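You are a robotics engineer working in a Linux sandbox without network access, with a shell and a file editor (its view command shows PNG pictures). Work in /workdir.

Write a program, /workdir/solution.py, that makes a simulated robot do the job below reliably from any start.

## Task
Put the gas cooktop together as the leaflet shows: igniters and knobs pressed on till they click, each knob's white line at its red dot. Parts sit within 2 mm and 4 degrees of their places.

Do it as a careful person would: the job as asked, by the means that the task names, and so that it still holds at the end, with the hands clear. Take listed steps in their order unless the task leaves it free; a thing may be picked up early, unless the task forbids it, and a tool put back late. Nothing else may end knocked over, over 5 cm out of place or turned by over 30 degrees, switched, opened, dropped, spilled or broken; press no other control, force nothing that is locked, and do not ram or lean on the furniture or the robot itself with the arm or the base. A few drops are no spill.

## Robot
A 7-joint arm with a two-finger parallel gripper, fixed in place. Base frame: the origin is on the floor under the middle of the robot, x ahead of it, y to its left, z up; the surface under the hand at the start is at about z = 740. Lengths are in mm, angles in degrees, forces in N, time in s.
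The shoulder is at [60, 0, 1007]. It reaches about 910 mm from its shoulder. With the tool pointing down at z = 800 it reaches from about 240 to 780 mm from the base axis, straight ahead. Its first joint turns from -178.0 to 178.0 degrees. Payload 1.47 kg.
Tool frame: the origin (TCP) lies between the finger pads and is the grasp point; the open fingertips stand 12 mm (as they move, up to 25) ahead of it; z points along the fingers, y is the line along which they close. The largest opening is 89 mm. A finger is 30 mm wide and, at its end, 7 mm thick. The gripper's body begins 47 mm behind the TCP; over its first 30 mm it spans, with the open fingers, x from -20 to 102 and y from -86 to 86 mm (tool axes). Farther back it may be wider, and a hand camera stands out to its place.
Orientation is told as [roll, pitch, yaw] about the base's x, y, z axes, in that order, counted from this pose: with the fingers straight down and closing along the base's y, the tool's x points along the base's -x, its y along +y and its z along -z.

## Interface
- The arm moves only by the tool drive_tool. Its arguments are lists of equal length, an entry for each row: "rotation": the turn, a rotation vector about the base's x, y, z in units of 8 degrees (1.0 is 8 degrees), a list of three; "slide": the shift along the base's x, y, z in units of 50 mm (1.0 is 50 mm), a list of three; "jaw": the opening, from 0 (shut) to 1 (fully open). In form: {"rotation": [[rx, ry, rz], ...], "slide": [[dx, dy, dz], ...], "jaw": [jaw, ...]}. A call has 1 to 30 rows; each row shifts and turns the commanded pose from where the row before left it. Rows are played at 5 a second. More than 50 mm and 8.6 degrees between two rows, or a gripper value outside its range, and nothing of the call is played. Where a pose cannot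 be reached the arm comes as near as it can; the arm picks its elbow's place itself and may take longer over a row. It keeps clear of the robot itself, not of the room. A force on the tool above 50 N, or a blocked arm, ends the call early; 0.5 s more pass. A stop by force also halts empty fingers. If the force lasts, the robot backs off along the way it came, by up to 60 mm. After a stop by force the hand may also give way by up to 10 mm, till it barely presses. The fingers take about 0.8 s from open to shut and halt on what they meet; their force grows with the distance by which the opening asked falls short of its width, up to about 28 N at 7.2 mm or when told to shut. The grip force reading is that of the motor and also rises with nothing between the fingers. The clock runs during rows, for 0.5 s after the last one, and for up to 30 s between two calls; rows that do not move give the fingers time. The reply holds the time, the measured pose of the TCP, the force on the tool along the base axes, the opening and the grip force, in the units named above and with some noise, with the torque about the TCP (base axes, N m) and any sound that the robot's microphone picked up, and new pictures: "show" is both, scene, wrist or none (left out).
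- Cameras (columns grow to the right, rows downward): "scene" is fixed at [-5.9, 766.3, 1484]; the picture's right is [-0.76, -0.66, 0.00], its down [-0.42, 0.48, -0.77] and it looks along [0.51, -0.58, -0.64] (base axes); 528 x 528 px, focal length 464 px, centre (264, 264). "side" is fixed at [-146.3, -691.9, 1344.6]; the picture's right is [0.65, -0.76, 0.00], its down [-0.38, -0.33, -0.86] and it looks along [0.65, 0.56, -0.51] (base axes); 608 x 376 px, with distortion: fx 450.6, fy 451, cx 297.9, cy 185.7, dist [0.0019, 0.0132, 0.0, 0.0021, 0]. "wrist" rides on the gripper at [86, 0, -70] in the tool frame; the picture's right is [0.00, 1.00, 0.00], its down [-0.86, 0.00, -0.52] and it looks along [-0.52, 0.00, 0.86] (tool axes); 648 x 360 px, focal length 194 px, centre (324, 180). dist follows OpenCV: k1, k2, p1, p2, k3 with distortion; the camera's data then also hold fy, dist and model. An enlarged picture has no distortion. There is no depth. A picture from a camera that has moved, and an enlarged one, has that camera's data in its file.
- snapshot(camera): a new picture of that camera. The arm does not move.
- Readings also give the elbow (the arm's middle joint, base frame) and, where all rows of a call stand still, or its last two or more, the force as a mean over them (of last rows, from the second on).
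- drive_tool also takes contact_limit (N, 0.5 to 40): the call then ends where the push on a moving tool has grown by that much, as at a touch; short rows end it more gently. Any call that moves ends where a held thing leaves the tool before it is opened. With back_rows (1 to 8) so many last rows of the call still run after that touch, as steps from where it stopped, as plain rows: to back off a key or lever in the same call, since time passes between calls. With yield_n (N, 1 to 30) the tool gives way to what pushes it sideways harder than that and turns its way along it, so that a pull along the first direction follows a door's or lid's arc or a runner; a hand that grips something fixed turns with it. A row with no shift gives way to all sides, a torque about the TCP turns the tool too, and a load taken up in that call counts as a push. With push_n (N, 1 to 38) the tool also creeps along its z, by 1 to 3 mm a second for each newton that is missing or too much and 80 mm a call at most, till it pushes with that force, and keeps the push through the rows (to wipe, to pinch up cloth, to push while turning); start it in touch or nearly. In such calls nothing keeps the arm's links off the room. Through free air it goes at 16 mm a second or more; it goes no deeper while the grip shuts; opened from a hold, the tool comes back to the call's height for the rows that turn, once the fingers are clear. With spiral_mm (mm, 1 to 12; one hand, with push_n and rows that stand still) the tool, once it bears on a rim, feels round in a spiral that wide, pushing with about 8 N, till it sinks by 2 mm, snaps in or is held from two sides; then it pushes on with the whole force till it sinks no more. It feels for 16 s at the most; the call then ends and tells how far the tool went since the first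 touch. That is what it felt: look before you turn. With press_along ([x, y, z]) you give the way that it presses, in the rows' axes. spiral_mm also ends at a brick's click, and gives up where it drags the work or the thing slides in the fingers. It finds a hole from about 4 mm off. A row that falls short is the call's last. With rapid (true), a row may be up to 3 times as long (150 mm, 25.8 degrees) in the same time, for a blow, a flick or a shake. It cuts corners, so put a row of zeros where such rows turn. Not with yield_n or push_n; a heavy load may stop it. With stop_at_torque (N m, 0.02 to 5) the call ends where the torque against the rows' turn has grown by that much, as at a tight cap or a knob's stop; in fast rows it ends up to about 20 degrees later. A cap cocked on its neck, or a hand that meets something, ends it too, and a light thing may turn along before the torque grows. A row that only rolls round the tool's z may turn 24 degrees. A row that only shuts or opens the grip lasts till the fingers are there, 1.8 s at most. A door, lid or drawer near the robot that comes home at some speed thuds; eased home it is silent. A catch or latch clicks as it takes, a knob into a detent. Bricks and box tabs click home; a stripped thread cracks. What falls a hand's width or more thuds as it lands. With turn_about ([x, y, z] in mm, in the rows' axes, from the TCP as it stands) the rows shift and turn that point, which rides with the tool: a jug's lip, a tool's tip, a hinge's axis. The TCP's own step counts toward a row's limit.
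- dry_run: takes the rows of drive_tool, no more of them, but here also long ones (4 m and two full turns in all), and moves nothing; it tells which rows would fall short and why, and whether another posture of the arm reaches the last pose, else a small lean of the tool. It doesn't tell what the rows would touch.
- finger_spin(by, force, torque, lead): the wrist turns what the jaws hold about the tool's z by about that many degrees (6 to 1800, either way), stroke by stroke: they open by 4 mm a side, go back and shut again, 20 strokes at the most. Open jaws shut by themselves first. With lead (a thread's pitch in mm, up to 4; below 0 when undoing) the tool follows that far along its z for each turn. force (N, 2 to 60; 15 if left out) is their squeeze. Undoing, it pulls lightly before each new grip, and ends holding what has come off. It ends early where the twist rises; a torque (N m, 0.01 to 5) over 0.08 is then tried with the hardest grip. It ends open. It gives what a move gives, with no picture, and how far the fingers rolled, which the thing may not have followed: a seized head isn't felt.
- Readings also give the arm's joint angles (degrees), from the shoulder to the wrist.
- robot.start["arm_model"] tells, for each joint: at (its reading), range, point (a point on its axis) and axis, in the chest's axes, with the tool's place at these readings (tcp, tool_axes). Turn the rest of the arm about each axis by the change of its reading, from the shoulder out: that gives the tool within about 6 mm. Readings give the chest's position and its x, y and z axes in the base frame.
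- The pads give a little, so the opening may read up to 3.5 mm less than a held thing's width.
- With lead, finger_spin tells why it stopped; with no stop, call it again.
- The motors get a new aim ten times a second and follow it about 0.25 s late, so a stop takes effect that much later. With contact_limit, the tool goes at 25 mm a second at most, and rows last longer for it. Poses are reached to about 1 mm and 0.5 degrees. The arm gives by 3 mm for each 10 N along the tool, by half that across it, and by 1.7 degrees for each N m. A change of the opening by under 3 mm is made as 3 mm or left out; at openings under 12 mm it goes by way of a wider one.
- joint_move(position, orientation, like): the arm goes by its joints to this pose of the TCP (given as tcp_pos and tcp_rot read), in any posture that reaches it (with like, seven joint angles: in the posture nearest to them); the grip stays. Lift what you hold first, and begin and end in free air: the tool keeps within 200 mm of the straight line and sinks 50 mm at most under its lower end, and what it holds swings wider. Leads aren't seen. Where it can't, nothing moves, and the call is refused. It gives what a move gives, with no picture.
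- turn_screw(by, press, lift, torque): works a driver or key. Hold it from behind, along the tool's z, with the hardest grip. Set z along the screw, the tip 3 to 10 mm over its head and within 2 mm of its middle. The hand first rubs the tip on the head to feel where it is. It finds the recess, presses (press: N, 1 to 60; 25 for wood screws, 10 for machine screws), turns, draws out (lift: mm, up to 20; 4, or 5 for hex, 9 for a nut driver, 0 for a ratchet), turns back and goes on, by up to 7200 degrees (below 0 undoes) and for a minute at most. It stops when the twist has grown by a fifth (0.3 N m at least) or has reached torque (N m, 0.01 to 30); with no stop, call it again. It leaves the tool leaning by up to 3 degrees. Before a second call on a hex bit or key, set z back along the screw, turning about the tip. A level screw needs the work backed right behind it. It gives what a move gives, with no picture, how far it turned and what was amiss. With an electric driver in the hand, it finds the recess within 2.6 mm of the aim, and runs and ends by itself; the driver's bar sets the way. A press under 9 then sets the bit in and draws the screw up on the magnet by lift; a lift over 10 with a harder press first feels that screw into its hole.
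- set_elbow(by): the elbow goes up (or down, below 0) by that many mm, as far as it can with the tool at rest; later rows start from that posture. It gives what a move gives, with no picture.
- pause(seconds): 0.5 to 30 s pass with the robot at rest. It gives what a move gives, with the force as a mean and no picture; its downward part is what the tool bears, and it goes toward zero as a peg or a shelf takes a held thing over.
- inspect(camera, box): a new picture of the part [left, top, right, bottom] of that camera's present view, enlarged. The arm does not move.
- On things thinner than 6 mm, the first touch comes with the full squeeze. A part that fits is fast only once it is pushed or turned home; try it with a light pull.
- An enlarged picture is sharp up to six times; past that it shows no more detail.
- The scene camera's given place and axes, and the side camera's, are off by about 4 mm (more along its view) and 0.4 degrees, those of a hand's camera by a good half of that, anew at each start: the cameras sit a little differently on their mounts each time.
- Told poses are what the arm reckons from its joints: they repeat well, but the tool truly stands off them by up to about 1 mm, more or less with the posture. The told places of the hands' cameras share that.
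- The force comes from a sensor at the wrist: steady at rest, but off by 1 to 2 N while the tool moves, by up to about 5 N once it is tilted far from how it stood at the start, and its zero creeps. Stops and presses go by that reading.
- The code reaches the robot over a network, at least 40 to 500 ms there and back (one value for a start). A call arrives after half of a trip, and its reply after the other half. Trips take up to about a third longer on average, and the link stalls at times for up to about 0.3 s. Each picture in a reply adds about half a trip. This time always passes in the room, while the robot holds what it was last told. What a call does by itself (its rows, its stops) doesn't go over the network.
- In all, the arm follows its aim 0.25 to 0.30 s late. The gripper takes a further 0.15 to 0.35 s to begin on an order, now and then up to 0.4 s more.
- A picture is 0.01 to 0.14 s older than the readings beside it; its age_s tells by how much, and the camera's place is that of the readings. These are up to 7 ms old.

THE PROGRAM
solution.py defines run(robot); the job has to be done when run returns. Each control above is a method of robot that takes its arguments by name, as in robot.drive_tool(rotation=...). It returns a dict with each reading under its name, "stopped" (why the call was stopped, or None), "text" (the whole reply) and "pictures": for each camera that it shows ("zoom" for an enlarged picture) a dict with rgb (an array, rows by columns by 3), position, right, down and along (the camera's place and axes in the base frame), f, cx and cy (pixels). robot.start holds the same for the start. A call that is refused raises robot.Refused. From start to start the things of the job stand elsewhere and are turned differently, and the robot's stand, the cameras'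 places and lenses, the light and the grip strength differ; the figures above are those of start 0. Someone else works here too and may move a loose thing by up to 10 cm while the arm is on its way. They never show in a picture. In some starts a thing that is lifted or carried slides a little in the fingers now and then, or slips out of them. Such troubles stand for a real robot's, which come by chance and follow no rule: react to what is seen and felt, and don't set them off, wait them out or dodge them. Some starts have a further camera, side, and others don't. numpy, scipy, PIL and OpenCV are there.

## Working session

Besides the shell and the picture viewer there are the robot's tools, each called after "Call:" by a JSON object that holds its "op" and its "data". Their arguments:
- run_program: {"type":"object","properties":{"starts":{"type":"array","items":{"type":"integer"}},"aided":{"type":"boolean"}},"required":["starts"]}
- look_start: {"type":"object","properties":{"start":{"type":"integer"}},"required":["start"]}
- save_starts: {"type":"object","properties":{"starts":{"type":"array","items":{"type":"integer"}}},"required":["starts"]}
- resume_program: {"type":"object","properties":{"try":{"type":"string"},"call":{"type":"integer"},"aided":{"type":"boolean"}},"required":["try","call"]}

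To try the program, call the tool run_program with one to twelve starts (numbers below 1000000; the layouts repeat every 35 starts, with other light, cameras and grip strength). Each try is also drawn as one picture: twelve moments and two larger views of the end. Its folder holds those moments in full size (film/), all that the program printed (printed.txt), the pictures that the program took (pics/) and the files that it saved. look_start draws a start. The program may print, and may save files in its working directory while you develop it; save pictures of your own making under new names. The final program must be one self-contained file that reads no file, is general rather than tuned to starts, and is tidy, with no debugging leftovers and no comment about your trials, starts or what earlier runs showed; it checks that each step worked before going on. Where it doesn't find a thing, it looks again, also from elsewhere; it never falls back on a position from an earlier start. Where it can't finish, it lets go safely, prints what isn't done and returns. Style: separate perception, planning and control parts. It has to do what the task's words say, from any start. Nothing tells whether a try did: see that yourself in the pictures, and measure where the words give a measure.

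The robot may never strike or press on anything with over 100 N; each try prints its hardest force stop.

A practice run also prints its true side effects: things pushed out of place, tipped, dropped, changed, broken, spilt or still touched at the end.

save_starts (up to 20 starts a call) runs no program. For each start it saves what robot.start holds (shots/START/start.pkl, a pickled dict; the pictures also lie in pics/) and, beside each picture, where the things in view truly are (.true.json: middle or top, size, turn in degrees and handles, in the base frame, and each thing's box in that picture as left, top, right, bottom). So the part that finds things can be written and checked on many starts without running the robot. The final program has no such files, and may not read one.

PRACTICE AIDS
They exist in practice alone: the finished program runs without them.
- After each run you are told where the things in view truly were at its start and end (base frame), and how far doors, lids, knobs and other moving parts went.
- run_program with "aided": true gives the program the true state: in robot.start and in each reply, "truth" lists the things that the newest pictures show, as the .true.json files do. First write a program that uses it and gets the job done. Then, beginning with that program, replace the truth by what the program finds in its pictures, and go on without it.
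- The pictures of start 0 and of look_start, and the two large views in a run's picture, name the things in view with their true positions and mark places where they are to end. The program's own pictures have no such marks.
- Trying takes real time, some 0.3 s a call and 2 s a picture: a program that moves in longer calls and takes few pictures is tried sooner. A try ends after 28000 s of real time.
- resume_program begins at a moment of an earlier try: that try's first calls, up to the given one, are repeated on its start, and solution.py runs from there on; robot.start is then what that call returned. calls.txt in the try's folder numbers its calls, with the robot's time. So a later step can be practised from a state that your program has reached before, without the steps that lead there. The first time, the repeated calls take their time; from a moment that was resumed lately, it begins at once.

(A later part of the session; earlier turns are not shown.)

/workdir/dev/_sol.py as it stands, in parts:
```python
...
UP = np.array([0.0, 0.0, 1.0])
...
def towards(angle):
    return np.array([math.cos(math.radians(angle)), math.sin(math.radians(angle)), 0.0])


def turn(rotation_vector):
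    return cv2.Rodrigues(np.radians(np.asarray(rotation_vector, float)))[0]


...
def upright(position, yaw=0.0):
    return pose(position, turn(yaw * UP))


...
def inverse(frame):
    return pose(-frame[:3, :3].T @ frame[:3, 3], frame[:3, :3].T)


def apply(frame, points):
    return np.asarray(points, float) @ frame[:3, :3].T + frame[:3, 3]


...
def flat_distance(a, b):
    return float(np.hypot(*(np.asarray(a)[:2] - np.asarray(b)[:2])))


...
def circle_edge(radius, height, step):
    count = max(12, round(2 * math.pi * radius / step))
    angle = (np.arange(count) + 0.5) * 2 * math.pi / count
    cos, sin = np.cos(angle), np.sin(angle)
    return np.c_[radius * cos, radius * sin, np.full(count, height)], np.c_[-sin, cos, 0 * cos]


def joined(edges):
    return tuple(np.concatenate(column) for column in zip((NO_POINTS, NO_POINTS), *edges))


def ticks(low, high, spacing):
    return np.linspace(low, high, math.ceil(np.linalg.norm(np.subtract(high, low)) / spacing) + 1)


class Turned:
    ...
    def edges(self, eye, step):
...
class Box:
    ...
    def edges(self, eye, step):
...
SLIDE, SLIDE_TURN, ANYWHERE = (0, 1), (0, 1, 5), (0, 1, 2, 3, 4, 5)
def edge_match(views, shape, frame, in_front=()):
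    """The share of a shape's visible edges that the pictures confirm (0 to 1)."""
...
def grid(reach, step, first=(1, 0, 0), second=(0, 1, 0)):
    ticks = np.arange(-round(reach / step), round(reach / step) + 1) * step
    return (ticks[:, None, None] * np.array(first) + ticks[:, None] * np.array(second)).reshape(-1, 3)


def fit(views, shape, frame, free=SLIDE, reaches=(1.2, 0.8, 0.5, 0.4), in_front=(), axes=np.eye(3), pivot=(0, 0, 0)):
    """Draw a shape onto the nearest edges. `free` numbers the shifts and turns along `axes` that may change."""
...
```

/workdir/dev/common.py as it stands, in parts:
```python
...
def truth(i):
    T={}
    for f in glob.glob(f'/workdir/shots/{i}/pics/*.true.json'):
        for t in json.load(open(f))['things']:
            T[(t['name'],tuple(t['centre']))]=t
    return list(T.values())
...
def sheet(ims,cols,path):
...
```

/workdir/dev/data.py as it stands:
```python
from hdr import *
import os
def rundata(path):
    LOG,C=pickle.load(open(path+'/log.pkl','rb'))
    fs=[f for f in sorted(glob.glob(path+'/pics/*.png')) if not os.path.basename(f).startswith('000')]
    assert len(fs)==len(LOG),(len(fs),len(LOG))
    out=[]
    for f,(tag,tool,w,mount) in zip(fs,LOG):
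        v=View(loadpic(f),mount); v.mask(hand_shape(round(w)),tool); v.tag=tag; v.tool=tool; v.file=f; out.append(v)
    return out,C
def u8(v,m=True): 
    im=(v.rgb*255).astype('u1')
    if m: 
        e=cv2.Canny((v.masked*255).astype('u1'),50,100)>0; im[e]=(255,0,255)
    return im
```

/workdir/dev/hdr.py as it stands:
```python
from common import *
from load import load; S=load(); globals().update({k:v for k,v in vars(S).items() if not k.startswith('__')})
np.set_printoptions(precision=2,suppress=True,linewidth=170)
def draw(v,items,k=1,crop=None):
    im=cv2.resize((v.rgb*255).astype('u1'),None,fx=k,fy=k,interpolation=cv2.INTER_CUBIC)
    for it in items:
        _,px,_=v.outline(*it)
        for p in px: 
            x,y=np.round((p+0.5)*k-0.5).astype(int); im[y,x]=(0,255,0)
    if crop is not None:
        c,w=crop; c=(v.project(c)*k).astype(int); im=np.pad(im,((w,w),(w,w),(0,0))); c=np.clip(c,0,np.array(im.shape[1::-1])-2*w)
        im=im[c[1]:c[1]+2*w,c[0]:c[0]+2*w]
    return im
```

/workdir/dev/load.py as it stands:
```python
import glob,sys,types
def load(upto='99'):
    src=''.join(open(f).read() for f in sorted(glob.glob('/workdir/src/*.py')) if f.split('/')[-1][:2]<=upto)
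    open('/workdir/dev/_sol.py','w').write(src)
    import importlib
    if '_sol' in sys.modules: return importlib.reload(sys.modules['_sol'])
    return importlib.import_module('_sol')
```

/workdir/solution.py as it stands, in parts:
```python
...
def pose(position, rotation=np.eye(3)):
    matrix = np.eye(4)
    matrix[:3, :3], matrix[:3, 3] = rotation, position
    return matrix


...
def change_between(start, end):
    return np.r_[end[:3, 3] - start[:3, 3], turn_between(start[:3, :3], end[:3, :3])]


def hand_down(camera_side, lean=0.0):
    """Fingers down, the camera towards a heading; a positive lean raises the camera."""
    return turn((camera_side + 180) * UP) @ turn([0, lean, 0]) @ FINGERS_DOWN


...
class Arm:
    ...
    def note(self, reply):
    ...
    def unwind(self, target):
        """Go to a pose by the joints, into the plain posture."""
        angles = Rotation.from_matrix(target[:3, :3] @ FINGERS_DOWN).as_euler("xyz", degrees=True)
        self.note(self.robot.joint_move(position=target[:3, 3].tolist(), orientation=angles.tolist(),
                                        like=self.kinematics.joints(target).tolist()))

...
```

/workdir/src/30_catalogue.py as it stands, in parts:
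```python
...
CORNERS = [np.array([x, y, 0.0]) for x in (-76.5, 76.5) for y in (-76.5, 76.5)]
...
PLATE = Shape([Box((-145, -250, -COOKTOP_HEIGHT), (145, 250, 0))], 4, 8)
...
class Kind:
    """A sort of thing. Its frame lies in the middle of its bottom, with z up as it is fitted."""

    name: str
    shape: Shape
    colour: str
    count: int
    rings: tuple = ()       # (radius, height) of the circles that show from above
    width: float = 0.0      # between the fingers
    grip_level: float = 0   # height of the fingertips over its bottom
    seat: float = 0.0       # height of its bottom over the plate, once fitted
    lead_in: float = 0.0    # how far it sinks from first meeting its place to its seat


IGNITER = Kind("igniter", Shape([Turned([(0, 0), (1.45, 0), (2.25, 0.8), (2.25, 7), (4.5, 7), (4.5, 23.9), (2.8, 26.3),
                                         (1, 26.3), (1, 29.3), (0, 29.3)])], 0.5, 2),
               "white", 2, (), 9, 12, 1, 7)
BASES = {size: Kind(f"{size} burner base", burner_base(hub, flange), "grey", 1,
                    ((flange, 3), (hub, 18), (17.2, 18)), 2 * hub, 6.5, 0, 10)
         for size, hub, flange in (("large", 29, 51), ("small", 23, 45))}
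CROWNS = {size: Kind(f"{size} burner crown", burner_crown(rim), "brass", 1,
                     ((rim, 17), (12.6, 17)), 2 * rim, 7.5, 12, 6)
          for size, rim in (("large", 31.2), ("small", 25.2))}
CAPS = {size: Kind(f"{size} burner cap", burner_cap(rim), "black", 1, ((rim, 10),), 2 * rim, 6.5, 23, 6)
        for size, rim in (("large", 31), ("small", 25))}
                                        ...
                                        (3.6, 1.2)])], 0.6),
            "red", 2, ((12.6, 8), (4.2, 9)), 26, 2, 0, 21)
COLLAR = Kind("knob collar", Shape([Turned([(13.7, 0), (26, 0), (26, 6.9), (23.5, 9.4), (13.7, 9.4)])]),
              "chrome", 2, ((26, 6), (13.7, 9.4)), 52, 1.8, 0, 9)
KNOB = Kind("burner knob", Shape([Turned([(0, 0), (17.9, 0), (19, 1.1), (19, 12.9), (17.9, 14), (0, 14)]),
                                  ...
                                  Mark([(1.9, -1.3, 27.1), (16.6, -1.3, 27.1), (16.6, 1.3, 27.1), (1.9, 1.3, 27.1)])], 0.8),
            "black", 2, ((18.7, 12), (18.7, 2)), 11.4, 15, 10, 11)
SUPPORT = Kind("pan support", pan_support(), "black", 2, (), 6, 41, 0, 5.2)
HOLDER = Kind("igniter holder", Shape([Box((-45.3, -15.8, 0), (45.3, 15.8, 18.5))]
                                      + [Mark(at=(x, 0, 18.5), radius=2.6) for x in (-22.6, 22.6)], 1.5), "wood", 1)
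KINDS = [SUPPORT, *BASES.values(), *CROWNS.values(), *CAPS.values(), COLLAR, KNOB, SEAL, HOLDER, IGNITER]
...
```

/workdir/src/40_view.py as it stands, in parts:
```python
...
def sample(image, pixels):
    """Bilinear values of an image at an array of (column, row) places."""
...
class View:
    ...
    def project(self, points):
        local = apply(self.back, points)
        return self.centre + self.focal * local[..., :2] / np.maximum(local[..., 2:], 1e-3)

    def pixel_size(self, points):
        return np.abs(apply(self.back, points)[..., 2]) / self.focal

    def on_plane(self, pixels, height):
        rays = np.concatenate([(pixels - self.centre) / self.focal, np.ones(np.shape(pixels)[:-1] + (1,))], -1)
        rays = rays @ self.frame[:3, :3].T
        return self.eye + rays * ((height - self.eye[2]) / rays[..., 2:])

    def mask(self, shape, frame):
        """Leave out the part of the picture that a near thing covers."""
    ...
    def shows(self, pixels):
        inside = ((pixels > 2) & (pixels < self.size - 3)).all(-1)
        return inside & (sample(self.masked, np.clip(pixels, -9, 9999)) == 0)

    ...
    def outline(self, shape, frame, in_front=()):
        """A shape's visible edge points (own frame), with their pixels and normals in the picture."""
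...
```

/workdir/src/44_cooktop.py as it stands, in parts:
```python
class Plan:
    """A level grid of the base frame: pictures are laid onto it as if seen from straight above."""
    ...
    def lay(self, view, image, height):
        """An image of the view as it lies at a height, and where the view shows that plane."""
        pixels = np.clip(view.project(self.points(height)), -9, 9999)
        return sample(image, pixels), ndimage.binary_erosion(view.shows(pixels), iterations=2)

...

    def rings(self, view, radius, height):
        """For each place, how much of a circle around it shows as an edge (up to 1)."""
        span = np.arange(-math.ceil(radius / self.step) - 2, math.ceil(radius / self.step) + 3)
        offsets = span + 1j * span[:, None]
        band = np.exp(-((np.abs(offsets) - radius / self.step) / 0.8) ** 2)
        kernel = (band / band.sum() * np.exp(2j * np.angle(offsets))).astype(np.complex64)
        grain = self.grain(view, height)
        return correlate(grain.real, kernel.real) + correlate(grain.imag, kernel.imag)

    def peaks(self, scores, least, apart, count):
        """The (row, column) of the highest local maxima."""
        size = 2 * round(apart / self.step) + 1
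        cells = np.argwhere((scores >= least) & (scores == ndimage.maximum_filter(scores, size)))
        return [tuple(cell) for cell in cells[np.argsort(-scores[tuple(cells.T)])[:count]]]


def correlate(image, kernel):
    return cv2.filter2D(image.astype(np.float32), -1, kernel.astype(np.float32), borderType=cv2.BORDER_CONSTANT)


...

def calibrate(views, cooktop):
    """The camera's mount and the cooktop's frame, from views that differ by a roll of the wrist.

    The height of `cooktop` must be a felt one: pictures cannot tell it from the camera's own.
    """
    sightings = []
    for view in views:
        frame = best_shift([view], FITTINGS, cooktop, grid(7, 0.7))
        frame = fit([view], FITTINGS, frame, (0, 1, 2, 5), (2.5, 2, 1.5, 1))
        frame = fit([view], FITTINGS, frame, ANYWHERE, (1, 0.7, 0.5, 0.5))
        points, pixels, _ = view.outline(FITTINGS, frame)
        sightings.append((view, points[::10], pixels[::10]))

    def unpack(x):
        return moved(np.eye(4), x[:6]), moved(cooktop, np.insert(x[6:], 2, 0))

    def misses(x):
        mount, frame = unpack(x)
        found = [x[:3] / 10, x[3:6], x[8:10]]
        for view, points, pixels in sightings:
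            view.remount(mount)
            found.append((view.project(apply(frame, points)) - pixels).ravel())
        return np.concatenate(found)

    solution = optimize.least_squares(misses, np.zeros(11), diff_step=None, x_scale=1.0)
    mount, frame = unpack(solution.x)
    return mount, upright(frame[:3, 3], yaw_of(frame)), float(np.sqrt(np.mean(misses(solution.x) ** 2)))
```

```bash
cd /workdir && head -24 runs/010_start5/out.txt | cut -c1-170; grep -h cooktop runs/010*/out.txt; grep -h settle runs/010_start8/out.txt runs/010_start10/out.txt; grep -i elbow runs/010_start5/calls.txt | head -3
```

```text
elbow [ 58.3 -39.5  22.4 125.6  22.   66.6 -18.3] [ 69.6 -37.2  15.4 126.   14.6  64.4 -12.2] [-0.4  0.6 -0.  -0.  -0.   0.1]
cooktop [373.95 430.88 780.  ] 45.14843765787496 0.9221395492553711 2.456746119
touch True [-0.3 -0.2  0.6]
plate z 779.8728279788745 [-0.2  0.   0.3] 14.0
settle [-0.14  0.07  0.    0.    0.    0.05]
settle [-0.14  0.07  0.1   0.    0.    0.05]
settle [-0.14  0.07  0.1   0.    0.    0.05]
settle [-0.14  0.07  0.    0.    0.    0.05]
settle [-0.14  0.07  0.1   0.    0.    0.05]
elbow [ 41.5  19.6  20.3 106.2  -8.2  55.5 -14.8] [ 41.5  19.6  20.2 106.2  -8.2  55.5 -14.7] [ 0.2 -0.2  0.5  0.   0.1  0.1]
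elbow [ 34.   20.5  28.7 106.2 -12.   56.  -82.4] [ 34.1  20.6  28.7 106.2 -12.   56.  -82.4] [ 0.2  0.1 -0.5  0.   0.2 -0.2]
elbow [ 50.8   6.2  43.6  97.4 -40.9  55.4  65.1] [ 50.8   6.2  43.6  97.4 -40.8  55.4  65. ] [ 0.9  0.2  0.3 -0.3 -0.1 -0.2]
elbow [ 53.   -4.3  47.3  95.1 -12.8  77.1  57. ] [ 53.   -4.3  47.3  95.1 -12.8  77.2  57. ] [-0.3 -0.2  0.4  0.2  0.   0. ]
elbow [ 67.4 -10.2 -72.7  94.8   5.6  76.2 -52.1] [ 67.3 -10.4 -72.5  95.    5.5  76.1 -52. ] [ 0.3 -0.5  0.1 -0.4  0.  -0.2]
elbow [ 110.1  -18.  -101.4   98.    10.1   47.8  -46.6] [ 115.8  -12.8 -110.3   97.7   18.4   49.1  -51.8] [-0.7 -0.2 -0.   0.3 -0.2  0.2]
elbow [ 143.7  -29.6 -141.1  101.9  -22.1   56.    14.4] [ 151.6  -26.9 -150.7  102.3  -15.9   54.6   10.4] [-0.6  0.5 -0.   0.1  0.2 -0.1]
elbow [ 154.6  -36.9 -138.4   92.7  -27.    61.    16.5] [ 175.3  -30.4 -165.4   93.7   -8.6   57.     5.3] [ 0.1  0.4  0.1 -0.2 -0.   0. ]
elbow [ 158.2  -26.4 -132.9  102.1  -32.8   34.7   21. ] [ 165.5  -23.5 -141.7  102.6  -25.4   32.8   16.5] [ 0.6 -1.1 -0.6 -0.1 -0.1 -0.1]
elbow [ 137.6  -11.2 -132.4  125.7  -11.4   47.3    8.3] [ 137.6  -11.3 -132.4  125.7  -11.4   47.3    8.3] [-0.4  0.8  1.1  0.1  0.  -0.1]
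elbow [ 154.3  -25.7 -132.8  110.2  -23.5   53.8   16.1] [ 162.4  -22.5 -142.3  110.6  -17.4   52.3   12. ] [ 0.1 -0.1 -0.3  0.   0.2 -0. ]
elbow [ 141.     7.  -128.6  140.2    7.6   44.3   -5.6] [ 141.     6.8 -128.6  140.     7.4   44.4   -5.5] [-0.5  0.3  0.3  0.2  0.1  0.1]
elbow [ 154.6   22.1 -127.3  148.8   24.2   48.   -19. ] [ 162.7   18.8 -135.3  149.    18.7   46.5  -14.7] [ 0.2 -0.2 -0.  -0.2 -0.4 -0.2]
elbow [ 168.7   40.7 -125.7  156.9   39.    56.4  -30.2] [ 175.    36.  -131.5  157.5   33.    52.9  -25.3] [ 0.4 -0.2  0.1  0.2  0.3  0.2]
elbow [ 175.2   41.  -124.   156.1   40.1   57.4  -31.3] [ 175.1   40.9 -124.1  156.1   40.1   57.4  -31.4] [-33.3  34.    0.1   0.2  -0.1   8.9]
cooktop [570.23  43.69 780.  ] -0.004925821346444188 0.927176570892334 2.238906641
cooktop [ 429.72 -373.65  780.  ] -45.137223267646114 0.9318094253540039 2.212631224
cooktop [442.99 364.08 780.  ] 45.16170718782709 0.932689094543457 2.5280555619999996
cooktop [446.   360.83 780.  ] 44.734479625173186 0.9284738540649414 2.393699876
cooktop [572.88 -57.57 780.  ] 0.09015023513981525 0.9442973136901855 2.446297122
cooktop [450.23 362.49 780.  ] 44.97032188506465 0.9135201454162598 2.163056636
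cooktop [373.95 430.88 780.  ] 45.14843765787496 0.9221395492553711 2.456746119
cooktop [447.95 361.76 780.  ] 45.209101470841354 0.9216404914855957 2.041450819
settle [ 0.32 -0.69  0.   -0.07 -0.07  0.11]
settle [-1.08  0.41 -0.1  -0.07 -0.07  0.11]
settle [ 0.12 -0.59 -0.1  -0.07 -0.07  0.11]
settle [ 0.22  0.61  0.   -0.07  0.49 -0.39]
settle [ 0.82 -0.59  0.   -0.07 -0.07  0.11]
settle [-0.36  0.79  0.3   0.1  -0.    0.3 ]
settle [-0.16 -0.81  0.    0.2   0.   -0.2 ]
settle [ 0.74 -0.01  0.1   0.1   0.   -0.2 ]
settle [-0.36  0.89 -0.1  -0.2  -0.3   0.3 ]
settle [ 0.04 -0.61  0.2  -0.2   0.4  -0.21]
6 8.9 s set_elbow
23 37.9 s set_elbow
26 41.7 s set_elbow
```

```bash
cd /workdir && cat > dev/x2.py <<'EOF'
def run(robot):
    np.set_printoptions(precision=1,suppress=True,linewidth=250)
    arm=Arm(robot); K=arm.kinematics
    T=pose([570,50,900],hand_down(0)); arm.unwind(T); O=[]
    def raw(d,n=1,**k):
        arm.note(robot.drive_tool(slide=[(np.array(d)/50).tolist()]*n,rotation=[[0,0,0]]*n,jaw=[1]*n,**k)); return change_between(T,arm.tool)
    def show(name,L):
        L=np.array(L); O.append(name)
        for i in (0,1,2,3,4): O.append(' '.join('%4.1f'%x for x in L[:,i]))
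    show('zero',[raw([0,0,0]) for _ in range(5)])
    show('y+-',[raw([0,s*0.15,0]) for s in [1]*14+[-1]*14])
    show('x+-',[raw([s*0.15,0,0]) for s in [1]*14+[-1]*14])
    show('z',[raw([0,0,-0.7],2) for s in range(20)])
    show('z lim',[raw([0,0,-0.7],2,contact_limit=4) for s in range(12)])
    open('out.txt','w').write('\n'.join(O))
EOF
cat src/*.py dev/x2.py > solution.py
```

```text
(no output)
```

Call:
{"op": "run_program", "data": {"starts": [10]}}

```text
start 10: the program ran to its end; ended at 101 s after 94 calls; force stops 0; side effects: none; picture: runs/011_start10/film.png
truly, at the start (base frame, mm): large burner base middle [576.0, 411.0, 749.0], turned -104.0 degrees; large burner crown middle [437.0, 397.0, 749.0], turned -5.0 degrees; large burner cap middle [422.0, 494.0, 747.0], turned -134.0 degrees; pan support middle [753.0, 415.0, 766.0], turned 9.0 degrees; knob seal middle [402.0, -266.0, 744.0], turned 41.0 degrees; knob collar middle [374.0, -128.0, 745.0], turned -63.0 degrees; small burner base middle [587.0, -287.0, 749.0], turned -67.0 degrees; small burner crown middle [573.0, -408.0, 749.0], turned 101.0 degrees; small burner cap middle [389.0, -360.0, 747.0], turned 34.0 degrees; pan support middle [769.0, -369.0, 766.0], turned -97.0 degrees; knob seal middle [360.0, 43.0, 744.0], turned 89.0 degrees; knob collar middle [334.0, -216.0, 745.0], turned 75.0 degrees; igniter middle [370.0, 132.0, 765.0], turned -90.0 degrees; burner knob middle [378.0, 288.0, 753.0], turned 166.0 degrees; igniter middle [370.0, 87.0, 765.0], turned -90.0 degrees; burner knob middle [348.0, 195.0, 753.0], turned -166.0 degrees
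truly, at the end (base frame, mm): large burner base middle [576.0, 411.0, 749.0], turned -104.0 degrees; large burner crown middle [437.0, 397.0, 749.0], turned -5.0 degrees; large burner cap middle [422.0, 494.0, 747.0], turned -134.0 degrees; pan support middle [753.0, 415.0, 766.0], turned 9.0 degrees; knob seal middle [402.0, -266.0, 744.0], turned 41.0 degrees; knob collar middle [374.0, -128.0, 745.0], turned -63.0 degrees; small burner base middle [587.0, -287.0, 749.0], turned -67.0 degrees; small burner crown middle [573.0, -408.0, 749.0], turned 101.0 degrees; small burner cap middle [389.0, -360.0, 747.0], turned 34.0 degrees; pan support middle [769.0, -369.0, 766.0], turned -97.0 degrees; knob seal middle [360.0, 43.0, 744.0], turned 89.0 degrees; knob collar middle [334.0, -216.0, 745.0], turned 75.0 degrees; igniter middle [370.0, 132.0, 765.0], turned -90.0 degrees; burner knob middle [378.0, 288.0, 753.0], turned 166.0 degrees; igniter middle [370.0, 87.0, 765.0], turned -90.0 degrees; burner knob middle [348.0, 195.0, 753.0], turned -166.0 degrees
```

```bash
cd /workdir && cat runs/011_start10/out.txt
```

```text
zero
 0.0  0.1  0.1  0.1  0.1
-0.2 -0.2 -0.2 -0.2 -0.2
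 0.1  0.0  0.1  0.1  0.1
 0.1  0.1  0.1  0.1  0.1
 0.1  0.2  0.2  0.2  0.2
y+-
 0.1  0.1  0.1  0.1  0.1  0.1 -0.1 -0.1 -0.1 -0.1 -0.1 -0.1 -0.1 -0.1 -0.1 -0.1 -0.1 -0.1 -0.1 -0.1 -0.1 -0.1 -0.1 -0.1 -0.2 -0.2 -0.2 -0.2
-0.2 -0.2 -0.2 -0.2 -0.2 -0.2  1.2  1.1  1.1  1.1  1.1  1.1  1.1  1.1  1.1  1.1  1.1  1.1  1.1  1.1  1.1  1.1  1.1  1.1 -0.4 -0.2 -0.2 -0.3
 0.1  0.1  0.1  0.1  0.1  0.0  0.0  0.0  0.0  0.0  0.0  0.0  0.0  0.0  0.0  0.0  0.0  0.0  0.0  0.0  0.0  0.0  0.0  0.0  0.0 -0.1 -0.1 -0.1
 0.1  0.1  0.1  0.1  0.1  0.1  0.1  0.1  0.1  0.1  0.1  0.1  0.1  0.1  0.1  0.1  0.1  0.1  0.1  0.1  0.1  0.1  0.1  0.1  0.1  0.1  0.1  0.1
 0.1  0.2  0.2  0.1  0.2  0.2  0.2  0.2  0.2  0.2  0.2  0.2  0.2  0.2  0.2  0.2  0.2  0.2  0.2  0.2  0.2  0.2  0.2  0.2  0.1  0.2  0.2  0.2
x+-
-0.2 -0.2 -0.2 -0.2 -0.2  0.7  0.7  0.7  0.7  0.7  1.2  1.3  1.3  1.3  1.3  1.3  1.3  1.3  1.3  1.3  0.6  0.7  0.6  0.6  0.6  0.6 -0.1 -0.1
-0.3 -0.2 -0.3 -0.2 -0.2  0.3  0.2  0.2  0.2  0.2 -0.3 -0.4 -0.4 -0.4 -0.4 -0.4 -0.3 -0.4 -0.3 -0.4  0.6  0.5  0.5  0.5  0.5  0.5 -0.2 -0.1
-0.1 -0.1 -0.1 -0.1 -0.1 -0.2  0.0 -0.1 -0.1 -0.1 -0.1  0.0  0.0  0.0  0.0  0.0  0.0  0.0  0.0  0.0 -0.1 -0.1 -0.1 -0.1 -0.1 -0.1  0.0 -0.1
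 0.1  0.1  0.1  0.1  0.1  0.1  0.1  0.1  0.1  0.1  0.1  0.1  0.1  0.1  0.1  0.1  0.1  0.1  0.1  0.1  0.1  0.1  0.1  0.1  0.1  0.1  0.1  0.1
 0.2  0.2  0.2  0.2  0.2  0.2  0.1  0.2  0.2  0.2  0.2  0.2  0.2  0.2  0.2  0.2  0.2  0.2  0.2  0.2  0.1  0.2  0.2  0.2  0.2  0.2  0.1  0.2
z
-0.3 -0.1  0.0  0.2  0.0  0.2  0.2  0.0  0.2  0.1  0.4  0.1 -0.5 -0.1 -0.1 -0.1 -0.3 -0.1  0.0  0.0
-0.4 -0.3 -0.4 -0.4 -0.5 -0.3 -0.3 -0.3 -0.4 -0.5 -0.3 -0.3  0.6  0.2  0.2  0.2  0.3  0.3  0.4  0.2
-1.3 -3.0 -4.1 -5.8 -6.8 -8.5 -9.8 -11.3 -12.4 -13.6 -15.3 -16.3 -18.2 -20.0 -21.1 -22.7 -23.7 -24.8 -26.8 -27.7
 0.1  0.1  0.1  0.1  0.1  0.1  0.1  0.1  0.1  0.1  0.1  0.1  0.1  0.1  0.1  0.1  0.1  0.1  0.1  0.1
 0.2  0.2  0.2  0.2  0.2  0.2  0.2  0.2  0.2  0.2  0.2  0.2  0.2  0.2  0.2  0.2  0.2  0.2  0.2  0.2
z lim
 0.1  0.1  0.2  0.3 -0.3 -0.3  0.2 -0.1 -0.1 -0.1 -0.1  0.1
 0.4  0.4  0.3  0.2 -0.5 -0.5  0.0  0.0  0.2  0.1  0.1  0.1
-29.4 -30.4 -32.2 -33.3 -35.2 -35.9 -37.5 -39.3 -40.6 -42.3 -43.2 -45.1
 0.1  0.1  0.1  0.1  0.1  0.1  0.1  0.1  0.1  0.1  0.1  0.1
 0.2  0.2  0.2  0.2  0.2  0.2  0.1  0.2  0.2  0.2  0.2  0.2
```

```bash
cd /workdir && python - <<'EOF'
s=open('src/44_cooktop.py').read()
i=s.index("    def rings(self"); j=s.index("    def peaks(")
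s=s[:i]+'''    def kernel(self, points, values):
        """A pattern of values at points around a middle, as a small image."""
        half = math.ceil(np.abs(points[:, :2]).max() / self.step) + 3
        kernel = np.zeros((2 * half + 1, 2 * half + 1), complex)
        columns, rows = (np.round(points[:, :2] / self.step).astype(int) + half).T
        np.add.at(kernel, (rows, columns), values / len(points))
        return ndimage.gaussian_filter(kernel, 0.5)

    def match(self, grain, points, tangents):
        """For each place, how much of a level outline around it shows as an edge (up to 1)."""
        kernel = self.kernel(points, -(tangents[:, 0] + 1j * tangents[:, 1]) ** 2)
        return correlate(grain.real, kernel.real) + correlate(grain.imag, kernel.imag)

    def rings(self, view, radius, height):
        return self.match(self.grain(view, height), *circle_edge(radius, 0, self.step / 3))

'''+s[j:]
s=s.replace('''        found = [x[:3] / 10, x[3:6], x[8:10]]''','''        found = [x[:3] / 10, x[3:6], x[8:10], [300 * x[3:6] @ roll_axis]]''')
s=s.replace('''def calibrate(views, cooktop):''','''def calibrate(views, cooktop, roll_axis):''')
s=s.replace('''    The height of `cooktop` must be a felt one: pictures cannot tell it from the camera's own.
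''','''    Such views tell neither the camera's turn about `roll_axis` (camera axes), which is left as told,
    nor its height from that of the cooktop, which must therefore be a felt one.
''')
s=s.replace("optimize.least_squares(misses, np.zeros(11), diff_step=None, x_scale=1.0)","optimize.least_squares(misses, np.zeros(11))")
open('src/44_cooktop.py','w').write(s)
s=open('src/30_catalogue.py').read()
s=s.replace('''    lead_in: float = 0.0    # how far it sinks from first meeting its place to its seat
''','''    lead_in: float = 0.0    # how far it sinks from first meeting its place to its seat
    face: tuple = ()        # (inner radius, outer radius, height) of a top that shows its colour
    mark: tuple = ()        # points on the mark that tells its turn, and on either side of that mark


def notch_mark(hub, flange):
    return tuple(np.array([r * towards(a) + 3.7 * UP for r in ticks(hub + 10, flange - 2, 2) for a in angles])
                 for angles in ((-7, -3, 0, 3, 7), (-25, -22, -19, -16), (16, 19, 22, 25)))


LINE_MARK = tuple(ticks((3.5, y, 27), (15, y, 27), 1) for y in (0, -3, 3))
''')
s=s.replace('''2 * hub, 6.5, 0, 10)''','''2 * hub, 6.5, 0, 10,
                    (hub + 8, flange - 2, 3.7), notch_mark(hub, flange))''')
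s=s.replace("7.5, 12, 6)","7.5, 12, 6, (15, rim - 5, 17))").replace("6.5, 23, 6)","6.5, 23, 6, (3, rim - 3, 13))")
s=s.replace("26, 2, 0, 21)","26, 2, 0, 21, (6, 11, 9))").replace("52, 1.8, 0, 9)","52, 1.8, 0, 9, (15.5, 22, 9.4))").replace("11.4, 15, 10, 11)","11.4, 15, 10, 11, (8, 16, 14), LINE_MARK)")
open('src/30_catalogue.py','w').write(s)
EOF
cat > src/46_parts.py <<'EOF'
@dataclass(eq=False)
class Thing:
    kind: Kind
    frame: np.ndarray
    score: float = 1.0

    @property
    def body(self):
        return self.kind.shape, self.frame

    @property
    def middle(self):
        skin = self.kind.shape.skin
        return apply(self.frame, (skin.min(0) + skin.max(0)) / 2)


def lying(middle, plug_heading):
    """The frame of an igniter that lies with the middle of its ceramic at a point."""
    return upright(middle, plug_heading) @ pose((0, 0, 0), turn([0, -90, 0])) @ pose((0, 0, -CERAMIC_MIDDLE))


CERAMIC_MIDDLE = 16.0


def turned_to_mark(views, kind, frame):
    """The frame turned about its z to where the part's mark stands out most."""
    frames = [frame @ upright((0, 0, 0), yaw) for yaw in np.arange(0, 360, 3.0)]
    contrast = np.zeros(len(frames))
    for view in views:
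        pixels = [view.project(np.array([apply(f, points) for f in frames])) for points in kind.mark]
        on, left, right = (sample(view.soft, p).mean(1) for p in pixels)
        contrast += ((on - left) * (on - right)).sum(1) * view.shows(np.concatenate(pixels, 1)).all(1)
    return frames[contrast.argmax()]


def round_guesses(plan, view, kind, floor):
    scores = np.mean([plan.rings(view, radius, floor + height) for radius, height in kind.rings], 0)
    return [pose([*plan.places[cell], floor]) for cell in plan.peaks(scores, 0.3, 8, kind.count + 3)]


def best_turned(plan, score_at, yaws, least, apart, count):
    """The (place, yaw) at which a pattern scores best."""
    scores = np.array([score_at(turn(yaw * UP)) for yaw in yaws])
    return [(plan.places[cell], yaws[scores[(slice(None), *cell)].argmax()])
            for cell in plan.peaks(scores.max(0), least, apart, count)]


def support_guesses(plan, view, floor):
    image, shown = plan.lay(view, view.soft.max(2), floor + 26)
    around = cv2.morphologyEx(image, cv2.MORPH_CLOSE, np.ones((2 * round(8 / plan.step) + 1,) * 2))
    bars = shown * np.clip(4 * (1 - image / (around + 1e-3)), 0, 1)
    square = np.concatenate([ticks(CORNERS[a], CORNERS[b], plan.step) for a, b in ((0, 1), (1, 3), (3, 2), (2, 0))])
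    found = best_turned(plan, lambda r: correlate(bars, plan.kernel(square @ r.T, 1.0).real), np.arange(0, 90, 2.5), 0.4, 30, 3)
    return [upright([*place, floor], yaw) for place, yaw in found]


def holder_guesses(plan, view, floor):
    grain = plan.grain(view, floor + 18.5)
    points, tangents = HOLDER.shape.edges(1000 * UP)
    found = best_turned(plan, lambda r: plan.match(grain, points @ r.T, tangents @ r.T), np.arange(0, 180, 4.0), 0.35, 20, 3)
    return [upright([*place, floor], yaw) for place, yaw in found]


def igniter_guesses(plan, view, floor):
    white, shown = plan.lay(view, view.soft.min(2), floor + 5)
    inside, *sides = (grid(7, plan.step, (1, 0, 0), (0, 0.3, 0)) + [0, y, 0] for y in (0, -8, 8))

    def contrast(rotation):
        on, left, right = (correlate(white, plan.kernel(points @ rotation.T, 1.0).real) for points in (inside, *sides))
        return (on - np.maximum(left, right)) * ndimage.binary_erosion(shown, iterations=round(6 / plan.step))

    found = best_turned(plan, contrast, np.arange(0, 180, 15.0), 0.04, 8, 8)
    return [lying([*place, floor + 4.5], yaw + flip) for place, yaw in found for flip in (0, 180)]


def fit_resting(views, kind, frame, in_front=()):
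    """A thing's frame drawn onto the pictures, sliding and turning only as a thing at rest can."""
    pixel = float(views[0].pixel_size(frame[:3, 3]))
    reaches = (2.5, 1.5, 1.0, max(0.5, pixel))
    if kind.rings:
        frame = fit(views, kind.shape, turned_to_mark(views, kind, frame) if kind.mark else frame, SLIDE, reaches[:2], in_front)
    if kind.mark:
        frame = turned_to_mark(views, kind, frame)
    free = SLIDE if kind.rings and not kind.mark else SLIDE_TURN
    return fit(views, kind.shape, frame, free, reaches, in_front, pivot=(0, 0, CERAMIC_MIDDLE * (kind is IGNITER)))


def face_colour(view, kind, frame):
    if kind.face:
        inner, outer, height = kind.face
        points = joined([circle_edge(radius, height, 2) for radius in ticks(inner, outer, 3)])[0]
    elif kind is IGNITER:
        points = ticks((0, 0, 10), (0, 0, 21), 1)
    elif kind is HOLDER:
        points = grid(10, 2, (4, 0, 0)) + 18.5 * UP
    else:
        points = np.concatenate([ticks((76.5, -70, 28), (76.5, 70, 28), 4) @ turn(yaw * UP).T for yaw in (0, 90, 180, 270)])
    colours = view.colours(apply(frame, points))
    return np.median(colours, 0) if len(colours) > len(points) / 3 else None


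def guesses(view, kind, floor):
    pixel = float(view.pixel_size(view.on_plane(view.size / 2, floor)))
    plan = Plan([view], floor, max(pixel, 0.8 if kind.rings or kind is IGNITER else 1.5))
    if kind.rings:
        return round_guesses(plan, view, kind, floor)
    return {SUPPORT: support_guesses, HOLDER: holder_guesses, IGNITER: igniter_guesses}[kind](plan, view, floor)


EOF
cd dev && cat > d1.py <<'EOF'
from data import *
import time,sys
from multiprocessing import Pool
def work(path):
    i=int(path.split('start')[-1]); V,C=rundata(path); T=truth(i); floor=C[2,3]-40; R=[]
    for vi,v in list(enumerate(V))[7:12]+list(enumerate(V))[12::2]:
        v.mask(PLATE,C) if 0 else None
        for k in KINDS:
            t0=time.time()
            G=guesses(v,k,floor); t1=time.time()
            for g in G:
                f=fit_resting([v],k,g); th=Thing(k,f); m=edge_match([v],k.shape,f); c=face_colour(v,k,f)
                pts,_=k.shape.edges(apply(inverse(f),v.eye)); vis=len(v.outline(k.shape,f)[0])/max(1,len(pts))
                d=min([(flat_distance(th.middle,t['centre']),t['yaw']) for t in T if t['name']==k.name]+[(999,0)])
                near=min((flat_distance(th.middle,t['centre']),t['name']) for t in T)
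                R.append(dict(i=i,vi=vi,tag=v.tag,kind=k.name,f=f,m=m,c=c,vis=vis,d=d[0],yaw=d[1],near=near,t=t1-t0,b=apply(inverse(C),th.middle)))
    return R
if __name__=='__main__':
    t=time.time()
    with Pool(2) as p: R=sum(p.map(work,sorted(glob.glob('../runs/009_*')+glob.glob('../runs/010_*'))),[])
    pickle.dump(R,open('d1.pkl','wb')); print(time.time()-t)
EOF
export OMP_NUM_THREADS=1 OPENBLAS_NUM_THREADS=1; python d1.py; cat > d2.py <<'EOF'
from hdr import *
R=pickle.load(open('d1.pkl','rb'))
for k in KINDS:
    A=[r for r in R if r['kind']==k.name and r['vis']>0.7 and r['c'] is not None]
    ok=lambda r: r['d']<8 if k is not HOLDER else abs(r['b'][0]+200)<8 and r['m']>0.5
    T=[r for r in A if ok(r)]; F=[r for r in A if not ok(r)]
    q=lambda x: np.percentile(x,[0,5,50,95,100],axis=0).T if len(x) else None
    print(k.name,len(T),len(F),'t',round(np.mean([r['t'] for r in A]),2),'m',q([r['m'] for r in T]),'false',sorted([(round(r['m'],2),r['near'][1] if r['near'][0]<40 else '-') for r in F])[::-1][:4])
    c=np.array([r['c'] for r in T]); print('    max',q(c.max(1)),'b/r',q(c[:,2]/c[:,0]),'g/r',q(c[:,1]/c[:,0]),'d',q([r['d'] for r in T])[2:])
EOF
python d2.py
```

```text
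189.31705904006958
pan support 27 29 t 0.2 m [0.78 0.8  0.85 0.87 0.88] false [(0.4, '-'), (0.38, '-'), (0.37, '-'), (0.37, '-')]
    max [0.13 0.14 0.17 0.24 0.25] b/r [0.77 0.8  0.91 1.07 1.08] g/r [0.85 0.88 0.95 1.   1.02] d [2.56 5.09 5.55]
large burner base 15 69 t 0.18 m [0.79 0.8  0.86 0.92 0.96] false [(0.56, 'small burner base'), (0.55, 'small burner base'), (0.54, 'small burner base'), (0.54, 'small burner base')]
    max [0.35 0.38 0.8  0.98 0.99] b/r [0.74 0.8  0.9  1.01 1.01] g/r [0.85 0.88 0.97 1.   1.01] d [1.79 3.89 3.95]
small burner base 21 103 t 0.19 m [0.77 0.81 0.9  0.93 0.93] false [(0.54, 'large burner base'), (0.53, 'large burner base'), (0.52, 'large burner base'), (0.5, 'large burner cap')]
    max [0.54 0.55 0.67 0.97 0.98] b/r [0.79 0.81 0.91 1.   1.01] g/r [0.88 0.9  0.97 1.01 1.02] d [2.32 4.22 5.26]
large burner crown 11 256 t 0.12 m [0.77 0.78 0.91 0.96 0.97] false [(0.76, 'large burner cap'), (0.75, 'large burner cap'), (0.73, 'large burner base'), (0.73, 'knob collar')]
    max [0.44 0.44 0.89 1.   1.  ] b/r [0.22 0.24 0.37 0.98 1.  ] g/r [0.65 0.68 0.83 1.   1.  ] d [2.79 4.22 4.38]
small burner crown 19 299 t 0.12 m [0.69 0.72 0.8  0.87 0.91] false [(0.94, 'knob collar'), (0.94, 'knob collar'), (0.92, 'knob collar'), (0.92, 'knob collar')]
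    max [0.33 0.37 0.48 0.83 1.  ] b/r [0.2  0.21 0.26 0.35 0.46] g/r [0.63 0.65 0.71 0.81 0.96] d [2.04 4.29 4.68]
large burner cap 18 348 t 0.07 m [0.68 0.8  0.87 0.94 0.97] false [(0.96, 'large burner crown'), (0.95, 'large burner crown'), (0.92, 'large burner crown'), (0.85, 'large burner crown')]
    max [0.09 0.1  0.29 0.37 0.39] b/r [0.81 0.83 0.91 1.05 1.15] g/r [0.88 0.89 0.94 1.02 1.05] d [3.04 5.01 7.93]
small burner cap 21 393 t 0.07 m [0.79 0.82 0.86 0.93 0.94] false [(0.96, 'knob collar'), (0.95, 'knob collar'), (0.95, 'knob collar'), (0.94, 'knob collar')]
    max [0.11 0.12 0.17 0.24 0.32] b/r [0.77 0.77 0.86 0.97 1.03] g/r [0.84 0.86 0.92 0.97 1.01] d [2.28 3.97 5.08]
knob collar 58 273 t 0.12 m [0.56 0.76 0.83 0.91 0.93] false [(0.74, 'small burner base'), (0.7, 'small burner base'), (0.69, 'small burner base'), (0.69, 'large burner cap')]
    max [0.32 0.35 0.45 1.   1.  ] b/r [0.58 0.74 0.9  1.01 1.1 ] g/r [0.73 0.85 0.94 1.   1.03] d [2.29 4.72 7.7 ]
burner knob 66 363 t 0.12 m [0.55 0.61 0.88 0.92 0.94] false [(0.8, 'burner knob'), (0.79, 'burner knob'), (0.73, 'small burner base'), (0.69, 'knob collar')]
    max [0.08 0.09 0.25 0.58 0.67] b/r [0.69 0.75 0.88 0.98 1.02] g/r [0.8  0.85 0.94 1.01 1.04] d [2.62 5.04 7.33]
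knob seal 72 461 t 0.12 m [0.65 0.8  0.9  0.94 0.96] false [(0.84, 'knob collar'), (0.83, 'knob collar'), (0.82, 'large burner crown'), (0.82, 'knob collar')]
    max [0.37 0.39 0.72 0.87 0.89] b/r [0.2  0.22 0.28 0.33 0.35] g/r [0.32 0.35 0.4  0.45 0.46] d [2.38 4.13 7.45]
igniter holder 41 310 t 0.41 m [0.54 0.61 0.76 0.87 0.89] false [(0.68, '-'), (0.67, '-'), (0.67, '-'), (0.66, 'igniter')]
    max [0.49 0.55 0.87 0.95 1.  ] b/r [0.5  0.54 0.63 0.7  0.76] g/r [0.74 0.78 0.86 0.9  0.91] d [999. 999. 999.]
igniter 122 1734 t 0.42 m [0.28 0.32 0.55 0.77 0.84] false [(0.62, 'igniter'), (0.61, 'burner knob'), (0.61, '-'), (0.61, '-')]
    max [0.53 0.73 0.91 1.   1.  ] b/r [0.64 0.65 0.91 1.   1.  ] g/r [0.83 0.86 0.96 1.   1.02] d [3.37 7.48 7.96]
```

```bash
cd /workdir/dev && cat > d3.py <<'EOF'
from data import *
R=pickle.load(open('d1.pkl','rb'))
A=[r for r in R if r['kind']=='igniter' and r['vis']>0.7 and r['c'] is not None and r['c'].max()>0.5 and r['c'][2]/r['c'][0]>0.6]
paths={int(p.split('start')[-1]):p for p in glob.glob('../runs/009_*')+glob.glob('../runs/010_*')}
cache={}
def V(r):
    if r['i'] not in cache: cache[r['i']]=rundata(paths[r['i']])[0]
    return cache[r['i']][r['vi']]
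def crop(r,k):
    v=V(r); return draw(v,[(IGNITER.shape,r['f'])],k,(apply(r['f'],(0,0,15)),100))
T=sorted([r for r in A if r['d']<8 and r['tag']=='igniter'],key=lambda r:(r['i'],r['vi'],round(r['d']),-r['m']))[:16]
F=sorted([r for r in A if r['near'][0]>45],key=lambda r:-r['m'])[:16]
print([(r['i'],round(r['m'],2),round(r['d'],1)) for r in T]); print([(r['i'],round(r['m'],2),r['b'][:2].round().tolist()) for r in F])
sheet([crop(r,3) for r in T]+[crop(r,4) for r in F],8,'../pics/a.png')
EOF
python d3.py
```

```text
[(0, 0.77, 0.9), (0, 0.7, 1.5), (0, 0.48, 1.6), (0, 0.49, 5.0), (5, 0.49, 3.5), (5, 0.44, 6.3), (5, 0.32, 6.7), (5, 0.29, 7.5), (8, 0.73, 2.9), (8, 0.53, 6.3), (17, 0.67, 2.8), (17, 0.47, 2.9), (17, 0.46, 3.4), (17, 0.49, 4.5), (19, 0.44, 5.9), (19, 0.39, 7.2)]
[(8, 0.61, [-72.0, 245.0]), (5, 0.61, [-69.0, 85.0]), (32, 0.6, [-67.0, 242.0]), (8, 0.59, [-69.0, 243.0]), (23, 0.59, [-68.0, 242.0]), (5, 0.58, [-73.0, 87.0]), (26, 0.58, [247.0, -80.0]), (10, 0.57, [-67.0, 41.0]), (32, 0.57, [-70.0, 244.0]), (26, 0.57, [-73.0, 241.0]), (10, 0.56, [179.0, -178.0]), (32, 0.56, [182.0, -138.0]), (23, 0.56, [-71.0, 244.0]), (26, 0.56, [246.0, -83.0]), (10, 0.56, [-70.0, 43.0]), (5, 0.56, [178.0, -134.0])]
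```

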